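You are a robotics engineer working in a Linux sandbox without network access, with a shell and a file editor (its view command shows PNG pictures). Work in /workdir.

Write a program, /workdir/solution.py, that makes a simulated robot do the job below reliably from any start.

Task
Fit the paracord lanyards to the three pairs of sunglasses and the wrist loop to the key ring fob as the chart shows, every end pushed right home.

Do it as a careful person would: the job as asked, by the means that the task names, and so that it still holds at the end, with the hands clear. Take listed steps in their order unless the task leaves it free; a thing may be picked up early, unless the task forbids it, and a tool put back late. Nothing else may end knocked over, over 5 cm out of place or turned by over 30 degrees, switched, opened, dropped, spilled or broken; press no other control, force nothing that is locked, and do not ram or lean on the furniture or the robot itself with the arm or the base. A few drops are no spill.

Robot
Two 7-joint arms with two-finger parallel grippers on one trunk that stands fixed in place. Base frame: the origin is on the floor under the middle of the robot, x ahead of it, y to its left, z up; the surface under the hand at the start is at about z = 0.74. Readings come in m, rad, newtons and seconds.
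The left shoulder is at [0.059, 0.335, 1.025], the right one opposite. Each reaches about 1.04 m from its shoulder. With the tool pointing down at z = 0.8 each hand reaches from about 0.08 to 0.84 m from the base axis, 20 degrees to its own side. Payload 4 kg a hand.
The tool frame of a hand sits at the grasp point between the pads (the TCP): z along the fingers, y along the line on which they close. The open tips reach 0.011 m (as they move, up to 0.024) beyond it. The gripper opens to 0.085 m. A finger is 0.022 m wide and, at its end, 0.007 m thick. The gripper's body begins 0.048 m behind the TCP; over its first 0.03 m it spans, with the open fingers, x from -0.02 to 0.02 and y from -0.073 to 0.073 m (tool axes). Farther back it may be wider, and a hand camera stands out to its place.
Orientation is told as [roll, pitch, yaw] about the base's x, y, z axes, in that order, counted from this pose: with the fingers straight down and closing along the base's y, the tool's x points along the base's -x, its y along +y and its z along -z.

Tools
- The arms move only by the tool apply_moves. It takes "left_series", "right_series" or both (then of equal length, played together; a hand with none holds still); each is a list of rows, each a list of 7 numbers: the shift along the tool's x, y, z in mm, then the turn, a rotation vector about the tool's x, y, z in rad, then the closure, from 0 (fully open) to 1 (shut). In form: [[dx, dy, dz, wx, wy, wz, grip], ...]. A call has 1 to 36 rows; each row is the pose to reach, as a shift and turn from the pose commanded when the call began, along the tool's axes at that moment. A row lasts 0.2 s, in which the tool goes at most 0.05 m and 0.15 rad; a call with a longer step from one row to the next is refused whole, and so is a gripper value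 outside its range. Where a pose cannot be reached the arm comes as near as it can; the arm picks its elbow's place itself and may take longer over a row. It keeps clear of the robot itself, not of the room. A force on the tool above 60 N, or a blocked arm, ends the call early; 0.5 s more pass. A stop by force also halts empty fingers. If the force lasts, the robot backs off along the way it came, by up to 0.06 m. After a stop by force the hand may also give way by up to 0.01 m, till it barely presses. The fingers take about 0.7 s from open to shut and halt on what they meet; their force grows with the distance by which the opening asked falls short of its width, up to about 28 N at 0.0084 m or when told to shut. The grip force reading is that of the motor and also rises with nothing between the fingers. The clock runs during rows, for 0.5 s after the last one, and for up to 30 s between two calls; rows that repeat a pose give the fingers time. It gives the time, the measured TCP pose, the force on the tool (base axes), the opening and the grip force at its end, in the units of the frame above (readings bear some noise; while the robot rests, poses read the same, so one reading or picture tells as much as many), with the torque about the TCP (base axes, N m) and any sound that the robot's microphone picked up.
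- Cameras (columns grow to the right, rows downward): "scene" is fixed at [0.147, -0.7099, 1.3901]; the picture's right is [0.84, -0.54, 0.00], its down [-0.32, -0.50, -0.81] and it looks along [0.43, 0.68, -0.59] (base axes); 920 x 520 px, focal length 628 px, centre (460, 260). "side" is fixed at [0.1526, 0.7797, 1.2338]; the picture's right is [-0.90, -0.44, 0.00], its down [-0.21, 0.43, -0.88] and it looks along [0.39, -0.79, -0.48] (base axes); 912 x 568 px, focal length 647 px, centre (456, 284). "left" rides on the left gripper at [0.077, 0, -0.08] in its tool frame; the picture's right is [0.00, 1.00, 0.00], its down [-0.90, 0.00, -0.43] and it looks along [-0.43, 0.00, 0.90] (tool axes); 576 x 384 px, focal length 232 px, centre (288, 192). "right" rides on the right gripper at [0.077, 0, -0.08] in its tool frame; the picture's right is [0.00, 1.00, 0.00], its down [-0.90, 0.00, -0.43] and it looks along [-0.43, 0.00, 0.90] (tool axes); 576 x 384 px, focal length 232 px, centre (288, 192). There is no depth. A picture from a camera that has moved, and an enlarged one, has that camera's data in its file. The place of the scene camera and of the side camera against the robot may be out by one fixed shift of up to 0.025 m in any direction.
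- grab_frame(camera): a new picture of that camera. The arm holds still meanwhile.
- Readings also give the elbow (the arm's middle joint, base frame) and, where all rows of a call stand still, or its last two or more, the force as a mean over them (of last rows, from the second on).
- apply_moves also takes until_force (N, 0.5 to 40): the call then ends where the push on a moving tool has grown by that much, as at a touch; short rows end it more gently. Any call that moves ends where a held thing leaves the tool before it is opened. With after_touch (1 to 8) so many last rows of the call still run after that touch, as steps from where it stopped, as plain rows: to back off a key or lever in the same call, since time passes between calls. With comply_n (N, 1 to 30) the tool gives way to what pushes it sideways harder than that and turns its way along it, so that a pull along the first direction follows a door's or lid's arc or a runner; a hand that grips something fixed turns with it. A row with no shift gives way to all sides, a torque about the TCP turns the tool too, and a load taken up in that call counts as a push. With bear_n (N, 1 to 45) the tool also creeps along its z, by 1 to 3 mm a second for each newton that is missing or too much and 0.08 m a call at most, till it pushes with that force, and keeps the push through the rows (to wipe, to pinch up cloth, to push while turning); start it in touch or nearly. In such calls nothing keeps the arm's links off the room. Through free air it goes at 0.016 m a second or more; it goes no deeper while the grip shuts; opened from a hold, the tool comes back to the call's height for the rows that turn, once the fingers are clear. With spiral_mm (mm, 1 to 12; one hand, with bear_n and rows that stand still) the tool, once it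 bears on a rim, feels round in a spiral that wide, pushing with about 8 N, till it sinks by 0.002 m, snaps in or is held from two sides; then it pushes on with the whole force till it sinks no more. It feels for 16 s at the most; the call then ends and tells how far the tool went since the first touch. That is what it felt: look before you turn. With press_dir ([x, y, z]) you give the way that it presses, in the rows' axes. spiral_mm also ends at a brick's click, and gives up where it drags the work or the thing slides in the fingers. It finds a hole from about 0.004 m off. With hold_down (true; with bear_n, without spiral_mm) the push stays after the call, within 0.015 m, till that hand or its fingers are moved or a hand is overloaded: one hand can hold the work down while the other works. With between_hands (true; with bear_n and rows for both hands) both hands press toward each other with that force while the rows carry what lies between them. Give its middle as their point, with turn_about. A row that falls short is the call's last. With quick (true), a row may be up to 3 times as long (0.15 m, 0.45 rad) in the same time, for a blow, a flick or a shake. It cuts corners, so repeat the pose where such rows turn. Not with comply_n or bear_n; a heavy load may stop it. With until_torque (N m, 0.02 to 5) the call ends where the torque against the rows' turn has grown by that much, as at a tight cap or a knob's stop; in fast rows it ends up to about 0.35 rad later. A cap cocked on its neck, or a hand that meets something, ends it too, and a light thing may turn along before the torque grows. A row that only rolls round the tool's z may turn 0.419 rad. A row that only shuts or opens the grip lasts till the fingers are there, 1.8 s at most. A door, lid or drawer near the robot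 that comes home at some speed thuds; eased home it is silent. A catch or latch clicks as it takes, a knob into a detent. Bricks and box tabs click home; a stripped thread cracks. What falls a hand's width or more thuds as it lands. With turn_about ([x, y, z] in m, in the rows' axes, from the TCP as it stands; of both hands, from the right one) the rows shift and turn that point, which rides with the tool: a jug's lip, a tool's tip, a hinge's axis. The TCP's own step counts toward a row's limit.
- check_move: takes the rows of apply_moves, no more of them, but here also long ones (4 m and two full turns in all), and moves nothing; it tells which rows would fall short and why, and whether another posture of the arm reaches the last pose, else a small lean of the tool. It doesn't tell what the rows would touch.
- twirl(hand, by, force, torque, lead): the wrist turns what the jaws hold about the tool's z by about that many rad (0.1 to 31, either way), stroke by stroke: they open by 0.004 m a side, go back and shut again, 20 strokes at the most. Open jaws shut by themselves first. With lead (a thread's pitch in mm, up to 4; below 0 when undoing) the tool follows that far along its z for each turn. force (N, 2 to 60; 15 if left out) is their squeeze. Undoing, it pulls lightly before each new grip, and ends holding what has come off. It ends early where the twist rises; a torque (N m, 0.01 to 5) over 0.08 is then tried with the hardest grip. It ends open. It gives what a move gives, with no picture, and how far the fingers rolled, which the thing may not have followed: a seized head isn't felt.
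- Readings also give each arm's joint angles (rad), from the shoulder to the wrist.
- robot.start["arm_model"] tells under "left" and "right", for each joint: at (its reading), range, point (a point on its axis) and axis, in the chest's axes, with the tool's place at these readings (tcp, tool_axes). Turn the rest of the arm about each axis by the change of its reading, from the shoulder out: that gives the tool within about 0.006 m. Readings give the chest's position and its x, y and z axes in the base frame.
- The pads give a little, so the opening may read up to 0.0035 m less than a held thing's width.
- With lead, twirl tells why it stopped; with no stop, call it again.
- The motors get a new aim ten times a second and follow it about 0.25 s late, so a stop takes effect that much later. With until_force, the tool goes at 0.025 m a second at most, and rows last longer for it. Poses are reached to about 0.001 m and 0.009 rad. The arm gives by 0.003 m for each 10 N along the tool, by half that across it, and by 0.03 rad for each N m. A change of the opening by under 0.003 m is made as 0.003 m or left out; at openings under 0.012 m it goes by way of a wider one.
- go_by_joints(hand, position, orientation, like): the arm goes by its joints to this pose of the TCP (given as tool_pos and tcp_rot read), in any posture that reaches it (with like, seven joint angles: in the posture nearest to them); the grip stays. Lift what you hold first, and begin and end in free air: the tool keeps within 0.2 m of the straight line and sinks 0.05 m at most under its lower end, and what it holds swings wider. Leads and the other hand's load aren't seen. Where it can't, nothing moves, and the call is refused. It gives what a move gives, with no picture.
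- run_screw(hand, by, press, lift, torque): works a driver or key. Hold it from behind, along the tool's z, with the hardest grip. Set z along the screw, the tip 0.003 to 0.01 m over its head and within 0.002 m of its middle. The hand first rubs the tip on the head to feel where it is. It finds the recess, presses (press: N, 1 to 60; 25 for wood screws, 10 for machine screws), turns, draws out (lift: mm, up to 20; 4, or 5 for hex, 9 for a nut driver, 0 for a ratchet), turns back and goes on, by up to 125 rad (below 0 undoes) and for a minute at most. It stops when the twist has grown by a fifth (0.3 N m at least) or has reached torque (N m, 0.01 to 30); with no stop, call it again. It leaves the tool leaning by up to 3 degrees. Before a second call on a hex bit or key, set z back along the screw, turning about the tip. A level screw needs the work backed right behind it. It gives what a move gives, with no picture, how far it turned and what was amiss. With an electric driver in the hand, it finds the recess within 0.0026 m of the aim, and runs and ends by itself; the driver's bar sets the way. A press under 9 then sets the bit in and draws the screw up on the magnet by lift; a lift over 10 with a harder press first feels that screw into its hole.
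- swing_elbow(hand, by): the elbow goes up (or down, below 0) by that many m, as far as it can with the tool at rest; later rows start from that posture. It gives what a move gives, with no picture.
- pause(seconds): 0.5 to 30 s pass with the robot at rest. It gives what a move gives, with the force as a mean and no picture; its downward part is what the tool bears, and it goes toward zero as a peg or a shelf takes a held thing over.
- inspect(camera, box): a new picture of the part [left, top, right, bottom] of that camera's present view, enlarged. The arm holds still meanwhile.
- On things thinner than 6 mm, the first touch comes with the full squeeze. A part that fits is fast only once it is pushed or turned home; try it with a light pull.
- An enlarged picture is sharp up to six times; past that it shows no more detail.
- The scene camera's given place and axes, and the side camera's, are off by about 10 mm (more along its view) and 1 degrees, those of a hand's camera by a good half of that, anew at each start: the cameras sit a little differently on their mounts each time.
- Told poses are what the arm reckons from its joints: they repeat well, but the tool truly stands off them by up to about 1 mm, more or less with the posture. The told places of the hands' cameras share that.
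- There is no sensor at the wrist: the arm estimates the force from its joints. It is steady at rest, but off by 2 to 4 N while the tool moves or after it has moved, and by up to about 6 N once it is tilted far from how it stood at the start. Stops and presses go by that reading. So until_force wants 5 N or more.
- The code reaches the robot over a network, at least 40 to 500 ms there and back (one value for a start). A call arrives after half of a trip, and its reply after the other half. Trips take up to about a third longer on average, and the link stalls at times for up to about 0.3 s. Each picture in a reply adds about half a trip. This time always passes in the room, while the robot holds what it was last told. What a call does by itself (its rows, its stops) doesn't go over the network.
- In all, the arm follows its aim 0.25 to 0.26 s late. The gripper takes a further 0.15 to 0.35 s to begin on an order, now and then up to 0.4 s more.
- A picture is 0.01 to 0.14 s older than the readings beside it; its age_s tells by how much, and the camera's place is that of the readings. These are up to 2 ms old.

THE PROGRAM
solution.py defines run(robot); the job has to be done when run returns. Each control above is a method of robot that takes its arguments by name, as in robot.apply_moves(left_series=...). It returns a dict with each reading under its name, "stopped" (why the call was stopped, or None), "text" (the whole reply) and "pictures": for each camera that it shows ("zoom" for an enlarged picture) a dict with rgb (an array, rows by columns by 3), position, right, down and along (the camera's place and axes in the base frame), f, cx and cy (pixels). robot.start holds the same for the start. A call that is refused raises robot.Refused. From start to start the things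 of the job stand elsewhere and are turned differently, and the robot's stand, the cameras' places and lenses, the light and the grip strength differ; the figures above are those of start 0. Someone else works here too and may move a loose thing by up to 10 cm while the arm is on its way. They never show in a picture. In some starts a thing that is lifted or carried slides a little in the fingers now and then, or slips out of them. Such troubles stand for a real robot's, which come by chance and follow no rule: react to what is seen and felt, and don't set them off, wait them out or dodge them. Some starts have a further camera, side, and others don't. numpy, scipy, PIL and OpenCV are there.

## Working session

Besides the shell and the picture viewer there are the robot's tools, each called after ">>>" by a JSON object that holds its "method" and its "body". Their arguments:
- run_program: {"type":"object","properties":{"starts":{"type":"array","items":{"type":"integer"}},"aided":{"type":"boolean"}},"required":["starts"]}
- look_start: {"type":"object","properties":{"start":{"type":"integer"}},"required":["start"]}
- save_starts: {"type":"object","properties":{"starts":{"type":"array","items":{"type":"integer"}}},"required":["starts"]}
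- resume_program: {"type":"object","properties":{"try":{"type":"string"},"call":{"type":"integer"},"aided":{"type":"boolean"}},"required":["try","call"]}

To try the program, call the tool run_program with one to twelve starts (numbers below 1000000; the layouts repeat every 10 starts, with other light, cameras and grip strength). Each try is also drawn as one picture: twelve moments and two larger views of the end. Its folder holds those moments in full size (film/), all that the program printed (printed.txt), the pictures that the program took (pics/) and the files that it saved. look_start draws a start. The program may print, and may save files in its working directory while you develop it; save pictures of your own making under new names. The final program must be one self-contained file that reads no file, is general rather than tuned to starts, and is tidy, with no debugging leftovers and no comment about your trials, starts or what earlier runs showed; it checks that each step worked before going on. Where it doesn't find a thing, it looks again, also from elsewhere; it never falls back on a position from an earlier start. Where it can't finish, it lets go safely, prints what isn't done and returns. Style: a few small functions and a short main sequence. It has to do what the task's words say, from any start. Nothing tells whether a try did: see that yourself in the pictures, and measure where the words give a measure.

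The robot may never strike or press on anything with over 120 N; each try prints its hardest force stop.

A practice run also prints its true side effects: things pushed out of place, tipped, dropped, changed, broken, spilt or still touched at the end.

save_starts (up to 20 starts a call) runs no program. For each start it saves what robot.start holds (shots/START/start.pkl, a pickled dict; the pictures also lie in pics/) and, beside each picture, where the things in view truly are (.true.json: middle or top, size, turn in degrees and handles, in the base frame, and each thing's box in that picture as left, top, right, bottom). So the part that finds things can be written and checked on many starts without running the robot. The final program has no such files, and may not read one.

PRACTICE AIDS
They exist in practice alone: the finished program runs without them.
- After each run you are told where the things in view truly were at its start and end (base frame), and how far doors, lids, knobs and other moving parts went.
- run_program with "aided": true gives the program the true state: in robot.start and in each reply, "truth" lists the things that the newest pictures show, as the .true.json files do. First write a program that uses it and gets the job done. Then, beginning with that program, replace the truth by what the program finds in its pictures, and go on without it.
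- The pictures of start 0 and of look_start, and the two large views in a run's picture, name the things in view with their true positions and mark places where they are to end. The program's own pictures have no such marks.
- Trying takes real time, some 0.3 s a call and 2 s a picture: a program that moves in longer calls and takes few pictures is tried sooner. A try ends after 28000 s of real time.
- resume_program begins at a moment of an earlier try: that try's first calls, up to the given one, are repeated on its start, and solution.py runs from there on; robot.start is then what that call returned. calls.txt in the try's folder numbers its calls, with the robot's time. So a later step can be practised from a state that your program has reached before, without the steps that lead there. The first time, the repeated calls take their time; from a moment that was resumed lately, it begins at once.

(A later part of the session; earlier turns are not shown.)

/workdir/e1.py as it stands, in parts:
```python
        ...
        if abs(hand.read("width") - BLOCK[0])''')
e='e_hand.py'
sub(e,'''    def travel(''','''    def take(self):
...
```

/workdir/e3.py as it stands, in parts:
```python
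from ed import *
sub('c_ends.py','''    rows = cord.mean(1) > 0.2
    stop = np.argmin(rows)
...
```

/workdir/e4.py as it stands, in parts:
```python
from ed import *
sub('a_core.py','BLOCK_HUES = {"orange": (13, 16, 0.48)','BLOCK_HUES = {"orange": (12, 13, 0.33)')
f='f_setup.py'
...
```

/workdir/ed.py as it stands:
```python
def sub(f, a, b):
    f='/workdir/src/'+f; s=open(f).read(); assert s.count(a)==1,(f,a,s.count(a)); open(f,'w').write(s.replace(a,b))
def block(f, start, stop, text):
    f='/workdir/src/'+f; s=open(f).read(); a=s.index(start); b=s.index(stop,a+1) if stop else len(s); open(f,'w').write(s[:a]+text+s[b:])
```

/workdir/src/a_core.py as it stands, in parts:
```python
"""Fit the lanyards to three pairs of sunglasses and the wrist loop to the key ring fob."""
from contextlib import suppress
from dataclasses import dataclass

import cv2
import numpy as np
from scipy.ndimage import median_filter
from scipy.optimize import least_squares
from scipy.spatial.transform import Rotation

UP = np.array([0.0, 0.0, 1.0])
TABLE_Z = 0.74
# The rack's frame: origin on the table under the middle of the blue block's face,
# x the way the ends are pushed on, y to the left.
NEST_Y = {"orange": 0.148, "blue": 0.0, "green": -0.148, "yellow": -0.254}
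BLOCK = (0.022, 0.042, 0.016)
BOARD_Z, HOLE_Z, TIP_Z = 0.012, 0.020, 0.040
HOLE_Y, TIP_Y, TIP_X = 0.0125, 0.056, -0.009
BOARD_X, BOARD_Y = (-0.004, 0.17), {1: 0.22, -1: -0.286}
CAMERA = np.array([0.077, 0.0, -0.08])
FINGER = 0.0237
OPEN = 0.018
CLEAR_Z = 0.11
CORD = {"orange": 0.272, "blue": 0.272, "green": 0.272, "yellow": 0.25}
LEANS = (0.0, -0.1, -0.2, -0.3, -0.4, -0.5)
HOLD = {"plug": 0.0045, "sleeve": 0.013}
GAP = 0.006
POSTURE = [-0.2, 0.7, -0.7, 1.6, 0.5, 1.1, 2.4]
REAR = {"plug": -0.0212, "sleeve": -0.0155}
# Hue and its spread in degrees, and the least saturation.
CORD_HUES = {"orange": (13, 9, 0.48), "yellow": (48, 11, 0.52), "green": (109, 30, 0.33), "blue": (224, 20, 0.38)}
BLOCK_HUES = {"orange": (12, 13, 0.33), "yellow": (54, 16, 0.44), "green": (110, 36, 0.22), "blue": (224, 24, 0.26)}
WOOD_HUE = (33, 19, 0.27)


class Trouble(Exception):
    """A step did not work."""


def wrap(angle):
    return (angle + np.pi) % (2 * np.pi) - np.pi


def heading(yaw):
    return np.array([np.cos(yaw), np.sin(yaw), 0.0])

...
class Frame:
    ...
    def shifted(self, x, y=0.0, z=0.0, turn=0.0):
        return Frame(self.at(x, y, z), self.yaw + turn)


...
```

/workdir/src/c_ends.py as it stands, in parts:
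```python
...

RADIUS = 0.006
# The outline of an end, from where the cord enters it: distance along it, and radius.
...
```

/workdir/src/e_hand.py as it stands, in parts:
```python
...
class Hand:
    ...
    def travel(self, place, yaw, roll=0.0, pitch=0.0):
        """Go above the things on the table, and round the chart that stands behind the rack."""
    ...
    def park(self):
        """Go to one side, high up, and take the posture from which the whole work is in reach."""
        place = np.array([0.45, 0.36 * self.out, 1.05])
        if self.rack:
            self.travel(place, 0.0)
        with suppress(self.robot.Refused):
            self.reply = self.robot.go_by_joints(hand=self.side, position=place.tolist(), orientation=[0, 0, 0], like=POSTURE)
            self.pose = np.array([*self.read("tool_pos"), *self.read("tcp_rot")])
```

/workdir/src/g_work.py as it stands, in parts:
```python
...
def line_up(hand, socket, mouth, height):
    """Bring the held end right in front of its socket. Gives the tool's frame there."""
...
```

```bash
cd /workdir && cat src/g_work.py
```

```text
# ---------------------------------------------------------------- choosing what to take

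@dataclass(frozen=True)
class Socket:
    """A hole or an arm's tip, with the kind of end that it takes, on the left (1) or the right (-1) of its nest."""
    colour: str
    kind: str
    side: int

    def frame(self, rack):
        x, y, z = (0, HOLE_Y, HOLE_Z) if self.kind == "plug" else (TIP_X, TIP_Y, TIP_Z)
        return rack.shifted(x, NEST_Y[self.colour] + self.side * y, z)

    def __str__(self):
        return f"{'left' if self.side > 0 else 'right'} {self.colour} {self.kind}"


def inside(rack, points, x_span, y_span):
    """Whether any of the points lies over this part of the rack's frame."""
    x, y, _ = rack.local(points).T
    return np.any((x > x_span[0]) & (x < x_span[1]) & (y > y_span[0]) & (y < y_span[1]))


class Survey:
    """What pictures of several spots show of the table: loose ends, cords and free room."""

    def __init__(self, hand, spots):
        self.hand, self.plans, self.ends = hand, [], []
        self.add(spots)

    def add(self, spots):
        rack = self.hand.rack
        for x, y in spots:
            plan = self.hand.study(rack.shifted(x, y, RADIUS), 0.28, zoom=2, leans=LEANS[4:] if x > 0.15 else LEANS)
            loose = [end for end in find_ends(plan)
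                     if not inside(rack, end.frame.at([0, 0.015, 0.03]), (-0.003, 0.05), (BOARD_Y[-1], BOARD_Y[1]))]
            self.plans.append(plan)
            self.ends = distinct(self.ends + loose)

    def cord(self, colour, points):
        return np.max([plan.read(plan.cords[colour], points) for plan in self.plans], 0)

    def crowding(self, frame, own=None, inner=0.0, outer=0.03):
        """The share of two strips beside the frame's origin that other things take up."""
        ys = np.linspace(inner, outer, 8)
        points = frame.at(np.linspace(-0.012, 0.012, 13)[:, None], np.r_[ys, -ys][None])
        taken = np.max([plan.read(plan.clutter, points) for plan in self.plans], 0) > 0.7
        for end in self.ends:
            if end is not own:
                x, y, _ = end.frame.local(points).transpose(2, 0, 1)
                taken |= (x > 0) & (x < LENGTH[end.kind]) & (np.abs(y) < RADIUS)
        return taken.mean()

    def follow(self, colour, stop):
        """Frames along a cord, 4 mm apart, going backward from a place where it stops."""
        turns, path = np.linspace(-0.45, 0.45, 19), [stop.shifted(0, turn=np.pi)]
        probe, gap = patch([0.002, 0.004, 0.007, 0.010], [-0.001, 0.001]), 0
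        while len(path) < 70 and gap < 4:
            here = path[-1]
            scores = self.cord(colour, placed(np.tile(here.origin, (len(turns), 1)), here.yaw + turns, probe)).mean(1)
            best = np.argmax(scores - 0.5 * turns ** 2)
            gap = gap + 1 if scores[best] < 0.35 else 0
            path.append(here.shifted(0, turn=turns[best]).shifted(0.004))
        return path[:len(path) - gap]

    def paths(self, colour):
        """The cords of this colour, followed from wherever they stop."""
        return [self.follow(colour, stop) for plan in self.plans for stop in cord_stops(plan, colour)]

    def gap(self, path, sockets):
        """How near a path comes to the ends in these sockets, as the pictures show them."""
        rears = [socket.frame(self.hand.rack).at(REAR[socket.kind]) for socket in sockets]
        seen = [plan.view.on_level(plan.view.project(rear), plan.corner[2]) for plan in self.plans for rear in rears]
        return min((np.linalg.norm(frame.origin - place) for frame in path for place in seen), default=np.inf)


def footprint(frame, xs, ys):
    return frame.at(*np.transpose(patch(xs, ys)))


def near_chart(rack, grip):
    return inside(rack, footprint(grip, [-0.105, -0.03, 0.04], [-0.075, 0, 0.075]), (0.17, 1), (-0.295, 0.23))


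def hand_fits(rack, grip):
    """Whether a hand that grips here stays off the board, the sunglasses and the chart."""
    return not (inside(rack, footprint(grip, [-0.012, 0.012], [-0.017, 0, 0.017]), BOARD_X, (BOARD_Y[-1], BOARD_Y[1]))
                or inside(rack, footprint(grip, [-0.014, 0.014], [-0.035, 0, 0.035]), (-0.011, 0.17), (-0.208, 0.208))
                or inside(rack, footprint(grip, [-0.014, 0.014], [-0.043, 0.043]), (0.04, 0.17), (-0.222, 0.222))
                or near_chart(rack, grip))


def grip_frame(end):
    return end.frame.shifted(HOLD[end.kind])


def pickable(hand, survey, end):
    grip = grip_frame(end)
    return (hand.reaches(grip.at(0, 0, 0.1), grip.yaw) and hand_fits(hand.rack, grip)
            and survey.crowding(grip, end, 0.009, 0.017) < 0.02 and not hand.failed_near(grip, 0.005))


@dataclass
class Pinch:
    """A place to pinch a cord. Its frame points along the cord, away from an end that lies `way` behind it."""
    frame: Frame
    way: float
    yaw: float
    pitch: float
    cost: float


def pinches(hand, survey, ends, paths):
    """The free places on these ends and along these paths."""
    places = [(end.frame.shifted(x, turn=np.pi), -x, end) for end in ends for x in (0.012, 0.018, 0.024)]
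    for path in paths:
        for k in range(4, min(len(path) - 3, 36)):
            chord = path[k + 3].origin - path[k - 3].origin
            places.append((Frame(path[k].origin, np.arctan2(chord[1], chord[0])), 0.004 * k, None))
    for frame, way, end in places:
        crowding = survey.crowding(frame, end, 0.009 if end else 0.006, 0.018)
        for yaw in (frame.yaw, frame.yaw + np.pi):
            leans = [pitch for pitch in LEANS if hand.reaches(frame.at(0, 0, 0.1), yaw, pitch)]
            if leans and crowding < 0.3 and hand_fits(hand.rack, Frame(frame.origin, yaw)):
                cost = 5 * crowding + survey.crowding(frame, end, 0.018, 0.03) / 5 + way - leans[0] / 2
                cost += abs(hand.rack.local(frame.origin)[0]) / 3 + hand.failed_near(frame, 0.015)
                yield Pinch(frame, way, hand.wrist_yaw(yaw), leans[0], cost)


def landing_spot(hand, survey, y, farthest=0.22):
    """A free spot in front of the rack, outward of this y, for a cord's trailing end; it points outward."""
    def cost(offset):
        spot = hand.rack.shifted(offset[0], y + offset[1] * hand.out, turn=hand.out * np.pi / 2)
        crowding = sum(survey.crowding(spot.shifted(x)) for x in (-0.025, 0, 0.025))
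        return crowding + abs(offset[0] + 0.075) + 0.5 * abs(offset[1] - 0.17), spot

    offsets = patch(np.arange(-0.115, -0.06, 0.01), np.arange(farthest, min(farthest - 0.05, 0.095), -0.01))
    return min(map(cost, offsets), key=lambda pair: pair[0])[1]


# ---------------------------------------------------------------- handling the cords

def take_end(hand, seen):
    """Look closely at an end and grip it. Gives the height of the tool over the end's axis."""
    spot = grip_frame(seen)
    hand.failed.append(spot.origin)
    plan = hand.study(Frame(spot.origin, hand.wrist_yaw(spot.yaw)), 0.18, CAMERA[0], zoom=3, leans=[0.0])
    end = fit_end(plan, seen.frame, seen.colour, seen.kind)
    if end.score < 0.65:
        raise Trouble(f"the {seen.colour} {seen.kind} is no longer where it lay")
    grip = grip_frame(end)
    hand.move(grip.at(0, 0, 0.06), hand.pose[5] + wrap(grip.yaw - hand.pose[5]))
    if not hand.move(grip.at(0, 0, FINGER - 0.004), step=0.005, rest=1, until_force=8):
        raise Trouble(f"something is in the way at the {seen.colour} {seen.kind}")
    hand.take()
    check_hold(hand)
    hand.failed.pop()
    return hand.read("tool_pos")[2] - grip.origin[2]


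def check_hold(hand):
    if abs(hand.read("width") - 2 * RADIUS) > 0.002:
        raise Trouble("the end is not between the fingers")


def held_shift(hand, socket, height):
    """How far ahead and to the left of its planned place the held end sits, by where its cord enters it."""
    rear = Frame(hand.read("tool_pos") - height * UP, hand.pose[5]).shifted(-HOLD[socket.kind])
    entry = find_entry(hand.look(rear.origin, 5), hand.cast, rear, socket.colour)
    if entry is None:
        raise Trouble(f"the {socket} has slid in the fingers")
    return rear.local(entry)[:2]


def take_cord(hand, choices):
    """Pinch a cord at the best of these places, with the finger tips just off the table."""
    pinch = min(choices, key=lambda pinch: pinch.cost, default=None)
    if not pinch:
        raise Trouble("no cord lies where it can be taken")
    hand.failed.append(pinch.frame.origin)
    place = pinch.frame.origin - FINGER * tool_axes(0, pinch.pitch, pinch.yaw)[:, 2] - RADIUS * UP
    hand.travel(place + 0.08 * UP, pinch.yaw, 0, pinch.pitch)
    hand.move(place + 0.012 * UP, None, 0, pinch.pitch, step=0.005, until_force=8)
    if not hand.reply["stopped"]:
        hand.shift(-0.016 * UP, step=0.001, until_force=6)
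    hand.shift(0.001 * UP)
    hand.take()
    if not 0.0015 < hand.read("width") < 2 * RADIUS + 0.002:
        raise Trouble("the cord is not between the fingers")
    hand.failed.pop()
    return pinch


def lay_out(hand, landing, length, yaw, leaves):
    """Lift a cord clear of the others, and sweep it down so that its other end falls flat on the landing spot.

    The hand does it at this yaw, where this length of cord leaves it in the direction `leaves`.
    """
    rack, hang = hand.rack, length + 0.035
    x, y, _ = rack.local(hand.place)
    hand.shift(0.08 * UP)
    x = next((near for near in x - np.arange(0, 0.3, 0.01) if hand.reaches(rack.at(near, y, hang + 0.045), 0.0)), x)
    hand.move(rack.at(x, y, hang + 0.045))
    over = Frame(landing.origin - 0.018 * heading(leaves), landing.yaw)
    hand.move(rack.at(rack.local(over.origin)[0], y, hang + 0.045))
    hand.move(over.at(0.03, 0, hang + 0.045), yaw, rest=5)
    for along, height in ((0, 1), (0.39, 0.91), (0.65, 0.75), (0.72, 0.55)):
        hand.move(over.at(0.03 - along * hang, 0, height * hang), step=0.02)


def let_go(hand):
    if hand.opening < OPEN:
        hand.grip(OPEN)
    hand.shift(0.04 * UP, step=0.015)


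def put_down(hand, pose):
    """Lay what the hand holds on the table, coming down to this pose, and rise."""
    place, (roll, pitch, yaw) = pose[:3], pose[3:]
    hand.move(np.array([*place[:2], max(hand.place[2], place[2] + 0.03)]), yaw, roll, pitch, step=0.015)
    hand.shift(place + 0.03 * UP - hand.place, step=0.02)
    hand.move(place, yaw, roll, pitch, step=0.005, until_force=8)
    let_go(hand)


def back_out(hand):
    """After a failure: put back what the hand still holds, and go clear."""
    with suppress(Trouble):
        if hand.opening < OPEN and hand.read("width") > 0.0015:
            hand.shift(0.05 * UP, step=0.015)
            put_down(hand, hand.taken_at)
    let_go(hand)
    hand.park()


def loose_pinches(hand, survey, colour):
    """The free places on the cords of this colour that are not yet fitted; best of all near an end."""
    def beyond_fitted(pinch):
        return survey.gap([pinch.frame], [socket for socket in hand.fitted if socket.colour == colour]) > 0.6 * CORD[colour]

    ends = [end for end in survey.ends if end.colour == colour]
    by_ends = pinches(hand, survey, ends, [survey.follow(colour, end.frame) for end in ends])
    loose = [path for path in survey.paths(colour) if survey.gap(path[:1], hand.fitted) > 0.015]
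    return ([pinch for pinch in by_ends if pinch.way < 0.06 or beyond_fitted(pinch)]
            or list(filter(beyond_fitted, pinches(hand, survey, [], loose))))


def fetch_cord(hand, survey, colour, pile):
    """Find a loose cord whose ends do not lie free, and lay it out straight in front of the rack."""
    for x, inward in ((0.26, 0), (0.08, 0.22), (-0.08, 0.44)):
        survey.add([(x, pile - inward * hand.out)])
        choices = loose_pinches(hand, survey, colour)
        if choices:
            break
    pinch = take_cord(hand, choices)
    landing = landing_spot(hand, survey, NEST_Y[colour])
    yaw = hand.wrist_yaw(landing.yaw + pinch.yaw - pinch.frame.yaw)
    lay_out(hand, landing, CORD[colour] - pinch.way, yaw, landing.yaw)
    x, y, _ = hand.rack.local(hand.place)
    put_down(hand, np.array([*hand.rack.at(np.clip(x, -0.11, -0.065), y, FINGER + 0.002), 0, 0, yaw]))


def free_end(hand, survey, first, end):
    """Lift a half-fitted cord near its loose end, or as far along as it can be traced, and lay that on a free spot."""
    if end:
        path, length = survey.follow(end.colour, end.frame), CORD[end.colour]
    else:
        paths = [path[::way] for path in survey.paths(first.colour) for way in (1, -1)]
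        path = max((path for path in paths if survey.gap(path[-3:], [first]) < 0.04), key=len, default=[])
        length = 0.004 * len(path)
    pinch = take_cord(hand, [pinch for pinch in pinches(hand, survey, [end] if end else [], [path]) if pinch.way < length - 0.13])
    # The piece of cord between the fingers and the fitted end must stay slack.
    height, slack = 0.075 + 0.4 * pinch.way, length - pinch.way - 0.03
    farthest = np.sqrt(max(slack ** 2 - (height - 0.04) ** 2 - 0.06 ** 2, 0.0))
    landing = landing_spot(hand, survey, hand.rack.local(first.frame(hand.rack).origin)[1], min(farthest, 0.22))
    yaw = hand.wrist_yaw(landing.yaw + np.pi + pinch.yaw - pinch.frame.yaw)
    hand.shift((height - FINGER) * UP, step=0.005, until_force=8)
    hand.move(hand.rack.at(hand.rack.local(landing.origin)[0], hand.rack.local(hand.place)[1], height), step=0.005, until_force=8)
    hand.move(landing.at(0, 0, height), yaw, step=0.005, until_force=8)
    hand.move(landing.at(-pinch.way - 0.015, 0, FINGER + 0.004), step=0.005, until_force=8)
    let_go(hand)


def press(hand, yaw, force):
    """Push the held end straight on till it stands firm."""
    if hand.shift(0.05 * heading(yaw), step=0.0014, until_force=force):
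        hand.move(hand.read("tool_pos"), step=0.005)


def line_up(hand, socket, mouth, height):
    """Bring the held end right in front of its socket. Gives the tool's frame there."""
    start = mouth.shifted(HOLD[socket.kind] - LENGTH[socket.kind] - GAP, 0, height)
    hand.move(start.at(-0.01, 0, 0.02), start.yaw, step=0.015, rest=1)
    check_hold(hand)
    start = start.shifted(*-held_shift(hand, socket, height))
    if not hand.move(start.origin, step=0.005, rest=1, until_force=8):
        raise Trouble(f"something is in the way of the {socket}")
    return start


def push_sleeve(hand, socket, tip, height):
    """Push the sleeve on. A miss swings the sunglasses, so the tip is found anew before a try higher or lower."""
    for rise in (0, 1, -1, 0, 2, -2):
        start = line_up(hand, socket, tip.shifted(0, 0, 0.0012 * rise), height)
        press(hand, start.yaw, 22)
        if hand.snapped:
            return
        hand.move(start.at(-0.005), step=0.005)
        tip = see_tip(hand, socket, aside=0.035)


def push_plug(hand, socket, hole, height):
    """Try round the aim for as long as the pin meets the block's face, then press the plug in."""
    start = line_up(hand, socket, hole, height)
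    for y, z in ((0, 0), (0, -1), (0, 1), (1, 0), (-1, 0), (0, -2), (0, 2)):
        aim = start.shifted(0, 0.0015 * y, 0.0015 * z)
        hand.move(aim.origin, step=0.005)
        hand.move(aim.at(GAP + 0.005), step=0.0015, rest=1)
        touching = hand.read("tool_pos")
        # The hand rises a little, so that the plug's shoulder clears the cradle's lip.
        hand.move(aim.at(GAP + 0.011, 0, 0.0012), step=0.001, rest=2)
        depth = aim.local(hand.read("tool_pos"))[0]
        if hand.snapped or depth > GAP + 0.004 or depth > aim.local(touching)[0] + 0.0012:
            break
        hand.move(aim.origin, step=0.005)
    else:
        return
    press(hand, start.yaw, 9)
    # Drawing a plug back would drag its block along, so one that sticks is gripped afresh where it is.
    for rise in (0.001, 0.002):
        if not hand.snapped:
            hand.grip(OPEN)
            hand.move(aim.at(GAP + 0.001), step=0.005)
            hand.grip(0)
            check_hold(hand)
            hand.shift(rise * UP)
            press(hand, start.yaw, 22)
    hand.grip(OPEN)


def push_home(hand, socket, mouth, height):
    """Push the held end on; it is home when it snaps."""
    hand.snapped = False
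    (push_plug if socket.kind == "plug" else push_sleeve)(hand, socket, mouth, height)
    if not hand.snapped:
        raise Trouble(f"the {socket} did not snap home")
    hand.fitted.append(socket)
    let_go(hand)


# ---------------------------------------------------------------- the fob

def seat_block(hand, colour):
    """See that a block or the fob sits in its cradle, whose stops take the push of the plugs."""
    cradle = hand.rack.shifted(0, NEST_Y[colour], BOARD_Z + BLOCK[2])
    for sideways in (0, 0.001, -0.001, 0.002, -0.002, 0, 0):
        block = see_block(hand, colour)
        if np.linalg.norm(block.origin - cradle.origin) < 0.003 and abs(wrap(block.yaw - cradle.yaw)) < 0.07:
            return block
        grip, turn = np.array([BLOCK[0] / 2, 0, FINGER - 0.005]), hand.out * np.pi / 2
        hand.opening = 0.032
        hand.travel(block.at(*grip) + 0.04 * UP, block.yaw + turn)
        hand.move(block.at(*grip), step=0.005, rest=1, until_force=8)
        hand.take()
        if abs(hand.read("width") - BLOCK[0]) < 0.003:
            with suppress(Trouble):
                hand.shift((0.017 - cradle.local(block.origin)[2]) * UP, step=0.01)
                hand.move(cradle.at(*grip + [0, sideways, 0.017]), cradle.yaw + turn, step=0.01, rest=1)
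                hand.shift(-0.022 * UP, step=0.001, until_force=7)
        hand.grip(0.032)
        hand.shift(0.04 * UP, step=0.015)
        hand.opening = OPEN
    raise Trouble(f"the {colour} block does not go into its cradle")


# ---------------------------------------------------------------- the job

def see_tip(hand, socket, aside=0.0):
    """The frame at an arm's tip. It follows the arm's turn only if that is the way a push turns it."""
    nominal = socket.frame(hand.rack)
    for height, back in ((0.17, 0.07), (0.17, 0.12), (0.22, 0.05)):
        tip = find_tip(hand.study(nominal.shifted(0, -socket.side * aside), height, back, zoom=3), nominal)
        if tip:
            turn = wrap(tip.yaw - nominal.yaw)
            return Frame(tip.origin, nominal.yaw + turn * (socket.side * turn < 0))
    raise Trouble(f"the tip for the {socket} is not in sight")


def see_socket(hand, socket):
    """The frame to aim an end at: an arm's tip, or a hole's mouth."""
    if socket.kind == "sleeve":
        return see_tip(hand, socket)
    return seat_block(hand, socket.colour).shifted(0, socket.side * HOLE_Y, 0.0003 - BLOCK[2] / 2)


def fit_first_end(hand, sockets):
    """Take a loose cord by one end and push that home in one of its two sockets. Gives that socket."""
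    rack, colour, pile = hand.rack, sockets[0].colour, BOARD_Y[hand.out] + 0.1 * hand.out
    survey = Survey(hand, [(-0.08, pile - 0.22 * hand.out), (-0.08, pile), (0.1, pile)])
    choices = [(end, socket) for end in survey.ends for socket in sockets
               if (end.colour, end.kind) == (colour, socket.kind) and pickable(hand, survey, end)]
    if not choices:
        fetch_cord(hand, survey, colour, pile)
        return None
    end, socket = min(choices, key=lambda choice: np.linalg.norm(choice[0].frame.origin - choice[1].frame(rack).origin)
                      + 0.15 * sockets.index(choice[1]))
    mouth = see_socket(hand, socket)
    landing = landing_spot(hand, survey, rack.local(mouth.origin)[1])
    height = take_end(hand, end)
    lay_out(hand, landing, CORD[colour], rack.yaw, rack.yaw + np.pi)
    push_home(hand, socket, mouth, height)
    return socket


def find_free_end(hand, socket, first):
    """Look for the end whose cord leads to the first socket. Gives the survey, and that end or None."""
    survey, y = Survey(hand, []), hand.rack.local(first.frame(hand.rack).origin)[1]
    last_cord = socket.colour == "yellow" or socket.side == hand.out
    for x, outward in ((-0.08, 0.115), (-0.08, 0.22), (-0.08, -0.05), (0.04, 0.17)):
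        survey.add([(x, y + outward * hand.out)])
        gaps = [(survey.gap(survey.follow(end.colour, end.frame), [first]), end) for end in survey.ends
                if (end.colour, end.kind) == (socket.colour, socket.kind)]
        gap, end = min(gaps, key=lambda pair: pair[0], default=(np.inf, None))
        if end and (gap < 0.06 or last_cord):
            return survey, end
    return survey, None


def fit_second_end(hand, socket, first):
    """Push the free end of a half-fitted cord home."""
    survey, end = find_free_end(hand, socket, first)
    if not (end and pickable(hand, survey, end)):
        free_end(hand, survey, first, end)
        return None
    mouth = see_socket(hand, socket)
    height = take_end(hand, end)
    hand.shift(0.05 * UP, step=0.015)
    push_home(hand, socket, mouth, height)
    return socket


def persist(step, hand, *arguments):
    """Repeat a step till it gives its result, letting go safely after each failure."""
    for _ in range(8):
        try:
            result = step(hand, *arguments)
            if result:
                return result
        except Trouble as trouble:
            print(f"{hand.side} hand: {trouble}")
            back_out(hand)
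    raise Trouble("too many tries")


def cords_of(hand, colour):
    """The two sockets of each cord of this colour, from the middle of the rack outward."""
    inner, outer = -hand.out, hand.out
    if colour == "yellow":
        return [[Socket(colour, "plug", inner), Socket(colour, "plug", outer)]]
    return [[Socket(colour, "sleeve", inner), Socket(colour, "plug", inner)],
            [Socket(colour, "plug", outer), Socket(colour, "sleeve", outer)]]


def fit_cords(hand, colour):
    for sockets in cords_of(hand, colour):
        first = persist(fit_first_end, hand, sockets)
        persist(fit_second_end, hand, sockets[1 - sockets.index(first)], first)


def do_side(hand, rack, colours):
    persist(get_ready, hand, rack)
    if "yellow" in colours:
        with suppress(Trouble):
            seat_block(hand, "yellow")
    for colour in colours:
        with suppress(Trouble):
            fit_cords(hand, colour)


def run(robot):
    work = {Hand(robot, "left"): ("blue", "orange"), Hand(robot, "right"): ("green", "yellow")}
    for hand in work:
        hand.park()
    try:
        rack = find_rack(work)
    except Trouble as trouble:
        print(f"Nothing is fitted: {trouble}")
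        return
    for hand, colours in work.items():
        with suppress(Trouble):
            do_side(hand, rack, colours)
        hand.park()
    left_over = [str(socket) for hand, colours in work.items() for colour in colours
                 for sockets in cords_of(hand, colour) for socket in sockets if socket not in hand.fitted]
    print("Not fitted: " + ", ".join(left_over) if left_over else "All ends are home.")
```

```bash
cd /workdir && cat src/z_debug.py summ.py t_sl.py ed.py; ls runs | tail -20
```

```text
# ================= development only
import pickle, time, sys
np.set_printoptions(precision=1, suppress=True, linewidth=200)
LOG = open('log.txt', 'w')
STATE = {'pic': 0, 'call': 0}
def log(*a): print(*a, file=LOG, flush=True)
_print = print
def print(*a, **k):
    _print(*a, **k)
    if 'file' not in k: _print('!!', *a, file=LOG, flush=True)
def loc(hand, p): return (hand.rack.local(p) if hand.rack else p) * 1000
_play = Hand.play
def play(self, poses, **o):
    t0 = self.reply['t']; ok = _play(self, poses, **o); STATE['call'] += 1
    extra = [l for l in self.reply['text'].split('\n') if not l.startswith(('left', 'right', 'chest', 't:'))]
    extra = [e.replace('the force on the tool changed by as much as was asked', 'FORCE').split('; the commanded')[0] for e in extra]
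    if not ok or o or extra or np.linalg.norm(poses[-1][:3] - self.read('tool_pos')) > 0.0025:
        log(f"   c{STATE['call']} t{self.reply['t']:.0f} {sys._getframe(2).f_code.co_name[:6]}", self.side[0], loc(self, self.read('tool_pos')), 'err', loc(self, poses[-1][:3]) - loc(self, self.read('tool_pos')), f"yaw{self.pose[5]:.2f} w{self.read('width')*1000:.1f} F", self.read('force'), '' if ok or 'FORCE' in str(extra) else f"NOT OK q={self.read('joint angles')}", *extra)
    return ok
Hand.play = play
_look = Hand.look
def look(self, *a, **k):
    v = _look(self, *a, **k); STATE['call'] += 1; STATE['pic'] += 1; v.n = STATE['call']
    return v
Hand.look = look
_study = Hand.study
def study(self, spot, *a, **k):
    p = _study(self, spot, *a, **k)
    cv2.imwrite(f"d{p.view.n:03d}_{sys._getframe(1).f_code.co_name.strip('<>')}.jpg", p.view.rgb[..., ::-1], [1, 92])
    META[p.view.n] = ({k: v for k, v in p.view.picture.items() if k != 'rgb'}, self.mount, self.cast, spot.origin[2], (self.rack.origin.copy(), self.rack.yaw))
    pickle.dump(META, open('meta.pkl', 'wb'))
    return p
META = {}
Hand.study = study
def show(hand, r):
    if isinstance(r, Frame) and not hand.rack: return f'{r.origin*1000} {np.degrees(r.yaw):.1f}'
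    if isinstance(r, Frame): return f"F{loc(hand, r.origin)}{np.degrees(wrap(r.yaw - hand.rack.yaw)):.0f}"
    if isinstance(r, End): return f"{r.colour[0]}{r.kind[0]}{loc(hand, r.frame.origin)[:2].round().astype(int)}{np.degrees(wrap(r.frame.yaw - hand.rack.yaw)):.0f}/{r.score:.2f}"
    if isinstance(r, Pinch): return f'P({show(hand, r.frame)} s{r.way*1000:.0f} p{r.pitch} c{r.cost:.2f})'
    if isinstance(r, list) and len(r) > 3: return f'{len(r)} items'
    if isinstance(r, list) and r and isinstance(r[0], list): return 'paths'
    if isinstance(r, (tuple, list)): return '(' + ', '.join(show(hand, x) for x in r) + ')'
    if isinstance(r, float): return f'{r * 1000:.1f}'
    if isinstance(r, np.ndarray): return str(loc(hand, r))
    return str(r) if not isinstance(r, Survey) else 'survey'
def traced(name):
    f = globals()[name]
    def g(hand, *a, **k):
        if name not in ('see_socket', 'see_block', 'see_tip', 'landing_spot', 'line_up'): log(f"c{STATE['call']} > {name}", show(hand, a))
        r = f(hand, *a, **k)
        if r is not None: log(f"c{STATE['call']} < {name}", show(hand, r))
        if name in ('calibrate', 'measure_rack'): log('mount', hand.mount * 1000, 'rack', hand.rack.origin * 1000, np.degrees(hand.rack.yaw))
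        return r
    globals()[name] = g
for n in ('calibrate', 'measure_rack', 'see_socket', 'lay_out', 'push_home', 'back_out', 'see_tip', 'line_up', 'fit_first_end', 'fit_second_end', 'fetch_cord', 'free_end', 'take_cord', 'see_block', 'landing_spot'):
    if n in globals(): traced(n)
_add = Survey.add
def add(self, spots):
    _add(self, spots); hand = self.hand
    if not spots: return
    log('survey', [p.view.n for p in self.plans], *[show(hand, e) + f"c{self.crowding(grip_frame(e), e, 0.009, 0.017):.2f}" + ('' if pickable(hand, self, e) else 'X') for e in self.ends])
Survey.add = add
_park = Hand.park
def park(self): _park(self); STATE['call'] += 1
Hand.park = park
_hs = held_shift
def held_shift(hand, socket, height):
    keep = hand.look
    def look(*a):
        v = keep(*a); cv2.imwrite(f"h{v.n:03d}.jpg", v.rgb[..., ::-1], [1, 95]); return v
    hand.look = look
    try: r = _hs(hand, socket, height)
    finally: del hand.look
    log('   held', r * 1000, f'h{height * 1000:.1f}'); return r
HANDS = []
_hinit = Hand.__init__
def hinit(self, *a): _hinit(self, *a); HANDS.append(self)
Hand.__init__ = hinit
_run = run
def run(robot):
    t0 = time.process_time()
    _run(robot)
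    ims = []
    for h in HANDS:
        if not h.rack: continue
        h.hover(h.rack.shifted(0.0, 0.14 if h.out > 0 else -0.2), 0.33, 0.05)
        ims.append(h.look(h.rack.at(0.0, 0.14 if h.out > 0 else -0.2), 1.6).rgb[..., ::-1]); h.park()
    cv2.imwrite('end.jpg', np.hstack(ims[::-1]))
    log('cpu', time.process_time() - t0)
import sys,glob,re
for run in sorted(sum((glob.glob(f'/workdir/runs/{p}*') for p in sys.argv[1:]),[])):
    L=open(run+'/log.txt').read().split('\n'); out=[]; c=''
    for l in L:
        m=re.match(r' *(c\d+)',l)
        if m: c=m.group(1)
        if l.startswith('!!') or 'NOT OK' in l: out.append(c+' '+l.strip()[:150])
        elif re.search('> (fetch_cord|free_end)',l): out.append(l[:17])
    print(run[14:], 'snaps',sum('snap' in l and 'heard' in l for l in L), 'thuds', sum('thud' in l for l in L)); 
    for o in out[:40]: print('   ',o)
import sys,glob,re,numpy as np
num=lambda s:np.array([float(x) for x in re.findall(r'-?\d+\.?\d*',s)])
np.set_printoptions(precision=1,suppress=True,floatmode='fixed',sign=' ')
n=ok=0; P=[]
for run in sorted(sum((glob.glob(f'runs/{p}*') for p in sys.argv[1:]),[])):
    T=open(run+'/log.txt').read()
    for seg in re.split(r'(?=c\d+ > push_home)',T)[1:]:
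        seg=re.split(r'c\d+ (?:< fit_|> back_out)',seg)[0]; head=seg.split('\n')[0]
        if 'sleeve' in head:
            tries=re.findall(r'held \[(.*?)\] h([\d.]+)\n.*?\n.*?< line_up F\[(.*?)\](-?\d+)\n(.*)',seg); n+=1; ok+=len(tries)==1
            if len(tries)!=1:
                for held,h,st,yaw,mv in tries: print(run[5:],head.split()[0],'held',held,h,'start',num(st),yaw,'travel',num(re.search(r' [lr] \[(.*?)\]',mv)[1])-num(st),'snap' in mv)
        else:
            c0=int(head.split()[0][1:]); cs=re.findall(r'c(\d+) t\d+ .*snap',seg); P.append(int(cs[0])-c0 if cs else -1)
print('sleeves',n,'first try',ok,'plug calls to snap',dict(zip(*[a.tolist() for a in np.unique(P,return_counts=True)])))
def sub(f, a, b):
    f='/workdir/src/'+f; s=open(f).read(); assert s.count(a)==1,(f,a,s.count(a)); open(f,'w').write(s.replace(a,b))
def block(f, start, stop, text):
    f='/workdir/src/'+f; s=open(f).read(); a=s.index(start); b=s.index(stop,a+1) if stop else len(s); open(f,'w').write(s[:a]+text+s[b:])
030_start126
030_start129
030_start132
030_start133
031_start129
032_start129
033_start129
034_start129
035_start104
035_start105
035_start108
035_start117
035_start129
035_start132
036_start104
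037_start117
038_start101
038_start103
038_start104
038_start129
```

```bash
cd /workdir && ls shots | head -60 | tr '\n' ' '; ls shots/101 shots/101/pics; ls; cat runs/038_start101/printed.txt | head -60
```

```text
0 1 10 100 101 102 103 104 105 106 107 108 109 11 110 111 112 113 114 115 116 117 118 119 12 120 121 122 123 124 125 126 127 128 129 13 130 131 132 133 134 135 136 137 138 14 15 16 17 18 19 2 24 3 4 5 6 7 8 9 shots/101:
pics
start.pkl

shots/101/pics:
000_left.json
000_left.png
000_left.true.json
000_right.json
000_right.png
000_right.true.json
000_scene.json
000_scene.png
000_scene.true.json
000_side.json
000_side.png
000_side.true.json
ba.py
base.py
build.sh
colors.py
e1.py
e2.py
e3.py
e4.py
e5.py
ed.py
geo.py
lib.py
mkx.py
mont.py
pics
runs
shots
slip.py
solution.py
src
src_026
src_030
start0
summ.py
t_bcol.py
t_blk.py
t_blk2.py
t_cal.py
t_cast.py
t_ccol.py
t_chroma.py
t_e4.py
t_e5.py
t_e6.py
t_e7.py
t_ends.py
t_ends2.py
t_ends3.py
t_expo.py
t_fing.py
t_fol.py
t_h2.py
t_held.py
t_land.py
t_len.py
t_off.py
t_pairs.py
t_rack.py
t_rack2.py
t_rack3.py
t_show.py
t_sl.py
t_targets.py
t_tip.py
v
x.py
x_lay.py
xh.py
left hand: the thing slipped out of the fingers
right hand: the thing slipped out of the fingers
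right hand: the thing slipped out of the fingers
All ends are home.
```

View /workdir/start0/pics/000_scene.png

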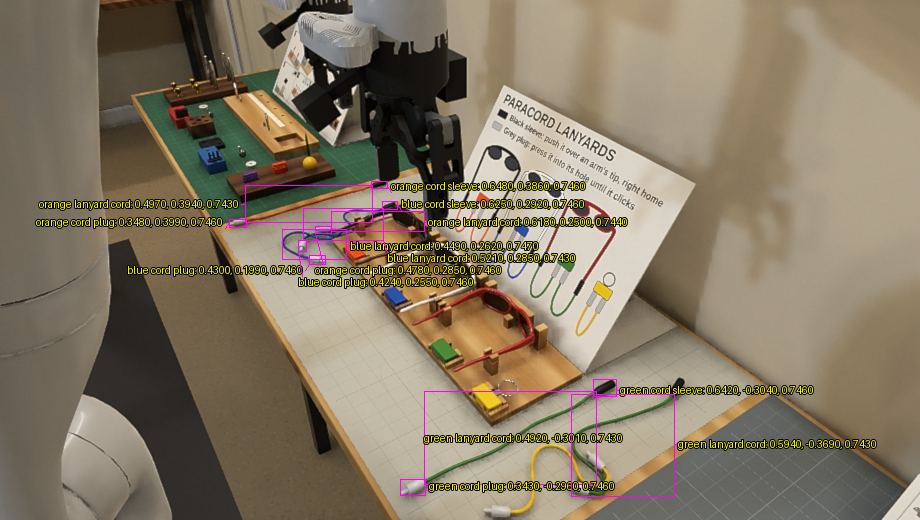

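```bash
cd /workdir && python3 - <<'E'
import cv2,numpy as np
ims=[]
for s in range(100,112):
    im=cv2.imread(f'shots/{s}/pics/000_scene.png')
    c=im[40:480,330:800]
    cv2.putText(c,str(s),(5,20),0,0.7,(0,0,255),2)
    ims.append(c)
rows=[np.hstack(ims[i:i+4]) for i in range(0,12,4)]
cv2.imwrite('v/m.png',np.vstack(rows))
E
```

```text
(no output)
```

View /workdir/v/m.png

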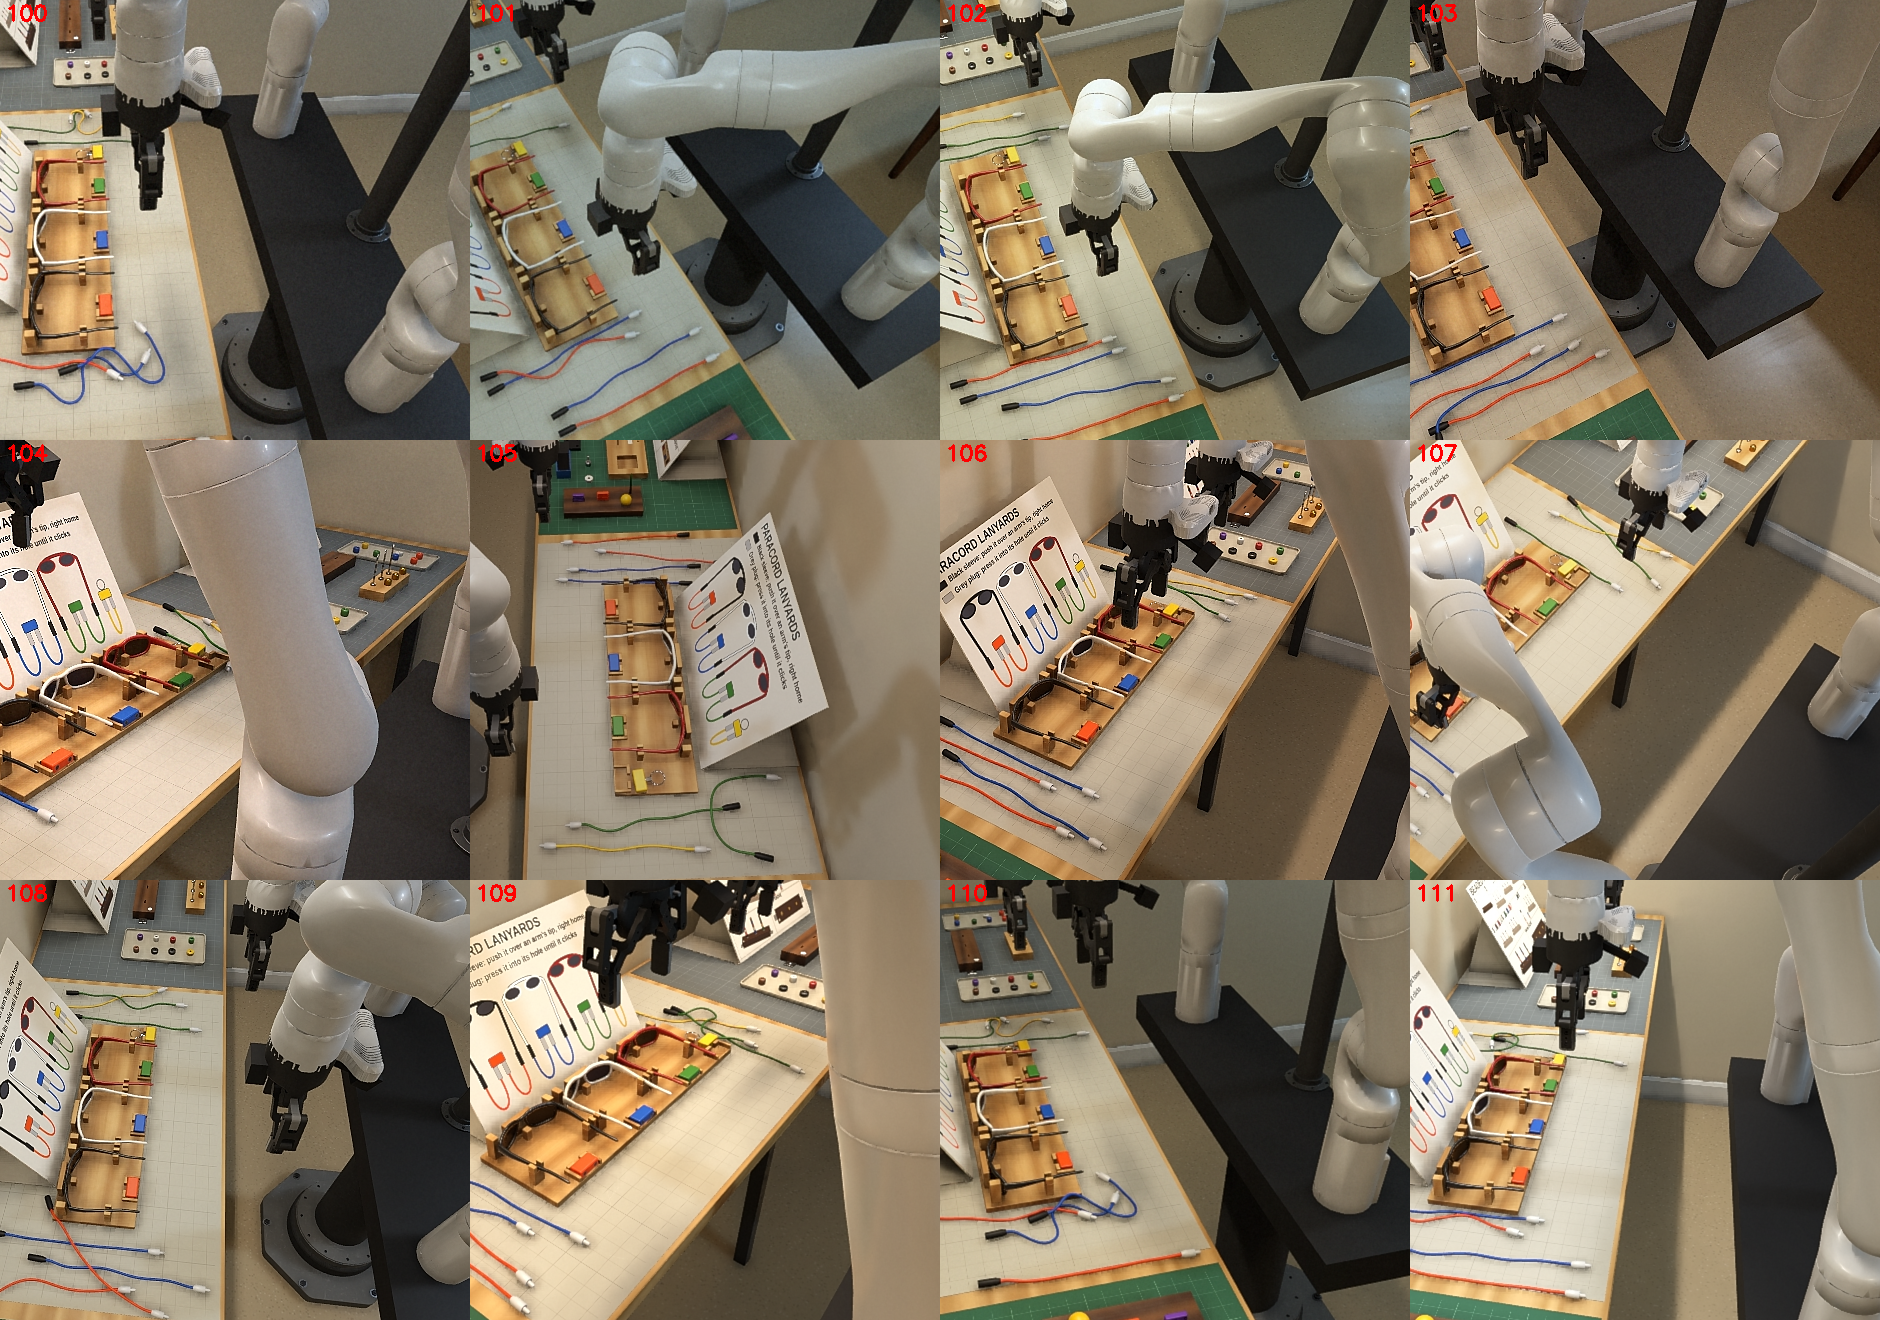

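```bash
cd /workdir && rm -rf src_038 && cp -r src src_038 && python3 - <<'E'
from ed import *
sub('a_core.py','''"""Fit the lanyards to three pairs of sunglasses and the wrist loop to the key ring fob."""
''','''"""Fit the lanyards to three pairs of sunglasses and the wrist loop to the key ring fob.

Each hand calibrates its camera, measures the rack and fits the cords that lie on its side. It takes a
cord by one end, lays it out in front of the rack and pushes that end home; then the other end follows.
As on the chart, a lanyard joins an arm's tip to the nearer hole in the block of its own colour.
Lengths are in metres and angles in radians.
"""
''')
block('a_core.py','UP = np.array','\n\nclass Trouble','''UP = np.array([0.0, 0.0, 1.0])
TABLE_Z = 0.74

# The rack, in its own frame: the origin on the table under the middle of the blue block's face,
# x the way the ends are pushed on, y to the left. Holes and tips lie to either side of a nest's middle.
NEST_Y = {"orange": 0.148, "blue": 0.0, "green": -0.148, "yellow": -0.254}
BOARD_X, BOARD_Y, BOARD_Z = (-0.004, 0.17), {1: 0.22, -1: -0.286}, 0.012
BLOCK = (0.022, 0.042, 0.016)
HOLE_Y, HOLE_Z = 0.0125, 0.020
TIP_X, TIP_Y, TIP_Z = -0.009, 0.056, 0.040

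# The cords and their ends. Distances along an end count from where the cord enters it.
CORD = {"orange": 0.272, "blue": 0.272, "green": 0.272, "yellow": 0.25}
RADIUS = 0.006
LENGTH = {"plug": 0.030, "sleeve": 0.033}
OUTLINE = {"plug": [(0, 0.004), (0.0047, 0.006), (0.0212, 0.006), (0.0214, 0.0028), (0.028, 0.0028), (0.030, 0.0018)],
           "sleeve": [(0, 0.004), (0.007, 0.006), (0.033, 0.006)]}
HOLD = {"plug": 0.0045, "sleeve": 0.013}  # where the fingers grip an end
REAR = {"plug": -0.0212, "sleeve": -0.0155}  # where a fitted end begins, from its hole or tip
GAP = 0.006  # between an end and its hole or tip before the push

# The hands.
CAMERA = np.array([0.077, 0.0, -0.08])  # in the tool's frame
FINGER = 0.0237  # from the tool's point to the tips of the nearly shut fingers
OPEN = 0.018  # wide enough for an end, and narrow enough for the room beside it
CLEAR_Z = 0.11  # the height that clears the rack
LEANS = (0.0, -0.1, -0.2, -0.3, -0.4, -0.5)
POSTURE = [-0.2, 0.7, -0.7, 1.6, 0.5, 1.1, 2.4]

# Hue and its spread in degrees, and the least saturation.
CORD_HUES = {"orange": (13, 9, 0.48), "yellow": (48, 11, 0.52), "green": (109, 30, 0.33), "blue": (224, 20, 0.38)}
BLOCK_HUES = {"orange": (12, 13, 0.33), "yellow": (54, 16, 0.44), "green": (110, 36, 0.22), "blue": (224, 24, 0.26)}
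WOOD_HUE = (33, 19, 0.27)
LEAST_SCORE = {"plug": 0.76, "sleeve": 0.6}  # for an outline to count as an end
''')
block('c_ends.py','RADIUS = 0.006','@dataclass','')
sub('e_hand.py','''        if self.rack:
            self.travel(place, 0.0)
        with suppress(self.robot.Refused):
''','''        with suppress(Trouble, self.robot.Refused):
            if self.rack:
                self.travel(place, 0.0)
''')
sub('g_work.py','''    for rise in (0, 1, -1, 0, 2, -2):
        start = line_up(hand, socket, tip.shifted(0, 0, 0.0012 * rise), height)
''','''    for rise in (0.0004, 0.0016, -0.0008, 0.0004, 0.0028, -0.002):
        start = line_up(hand, socket, tip.shifted(0, 0, rise), height)
''')
E
sed -n 1,12p src/c_ends.py; ./build.sh; awk 'length>120' solution.py | wc -l; awk 'length>125' solution.py | head -30
```

```text
# ---------------------------------------------------------------- finding the cords' ends

@dataclass
class End:
    """A plug or sleeve. Its frame lies where the cord enters it, and points away from the cord."""
    frame: Frame
    colour: str
    kind: str
    score: float

1203 solution.py
17
            self.reply = self.robot.go_by_joints(hand=self.side, position=place.tolist(), orientation=[0, 0, 0], like=POSTURE)
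    pinch = take_cord(hand, [pinch for pinch in pinches(hand, survey, [end] if end else [], [path]) if pinch.way < length - 0.13])
    hand.move(hand.rack.at(hand.rack.local(landing.origin)[0], hand.rack.local(hand.place)[1], height), step=0.005, until_force=8)
    extra = [e.replace('the force on the tool changed by as much as was asked', 'FORCE').split('; the commanded')[0] for e in extra]
        log(f"   c{STATE['call']} t{self.reply['t']:.0f} {sys._getframe(2).f_code.co_name[:6]}", self.side[0], loc(self, self.read('tool_pos')), 'err', loc(self, poses[-1][:3]) - loc(self, self.read('tool_pos')), f"yaw{self.pose[5]:.2f} w{self.read('width')*1000:.1f} F", self.read('force'), '' if ok or 'FORCE' in str(extra) else f"NOT OK q={self.read('joint angles')}", *extra)
    META[p.view.n] = ({k: v for k, v in p.view.picture.items() if k != 'rgb'}, self.mount, self.cast, spot.origin[2], (self.rack.origin.copy(), self.rack.yaw))
    if isinstance(r, End): return f"{r.colour[0]}{r.kind[0]}{loc(hand, r.frame.origin)[:2].round().astype(int)}{np.degrees(wrap(r.frame.yaw - hand.rack.yaw)):.0f}/{r.score:.2f}"
        if name not in ('see_socket', 'see_block', 'see_tip', 'landing_spot', 'line_up'): log(f"c{STATE['call']} > {name}", show(hand, a))
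        if name in ('calibrate', 'measure_rack'): log('mount', hand.mount * 1000, 'rack', hand.rack.origin * 1000, np.degrees(hand.rack.yaw))
for n in ('calibrate', 'measure_rack', 'see_socket', 'lay_out', 'push_home', 'back_out', 'see_tip', 'line_up', 'fit_first_end', 'fit_second_end', 'fetch_cord', 'free_end', 'take_cord', 'see_block', 'landing_spot'):
    log('survey', [p.view.n for p in self.plans], *[show(hand, e) + f"c{self.crowding(grip_frame(e), e, 0.009, 0.017):.2f}" + ('' if pickable(hand, self, e) else 'X') for e in self.ends])
```

```bash
cd /workdir && grep -n '.\{121,\}' src/[a-y]_*.py
```

```text
src/c_ends.py:23:        self.points = grid(Frame(self.corner, 0.0), (0, far[0] - self.corner[0]), (0, far[1] - self.corner[1]), self.PITCH)
src/c_ends.py:48:        values = np.concatenate([cv2.remap(layer.astype(np.float32, copy=False), flat[k:k + 30000], None, cv2.INTER_LINEAR)
src/c_ends.py:136:    fits = [fit_end(plan, stop, colour, kind) for colour in NEST_Y for stop in cord_stops(plan, colour) for kind in OUTLINE]
src/e_hand.py:55:        arrived = not (self.reply["stopped"] or np.abs(self.lag()[3:]).max() > 0.08 or "out of reach" in self.reply["text"])
src/e_hand.py:113:        as_at_first = self.first_pose[:3] + tool_axes(*self.first_pose[3:]) @ tool_axes(*self.pose[3:]).T @ (at - self.place)
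src/e_hand.py:132:            self.reply = self.robot.go_by_joints(hand=self.side, position=place.tolist(), orientation=[0, 0, 0], like=POSTURE)
src/g_work.py:241:        return survey.gap([pinch.frame], [socket for socket in hand.fitted if socket.colour == colour]) > 0.6 * CORD[colour]
src/g_work.py:273:    pinch = take_cord(hand, [pinch for pinch in pinches(hand, survey, [end] if end else [], [path]) if pinch.way < length - 0.13])
src/g_work.py:280:    hand.move(hand.rack.at(hand.rack.local(landing.origin)[0], hand.rack.local(hand.place)[1], height), step=0.005, until_force=8)
```

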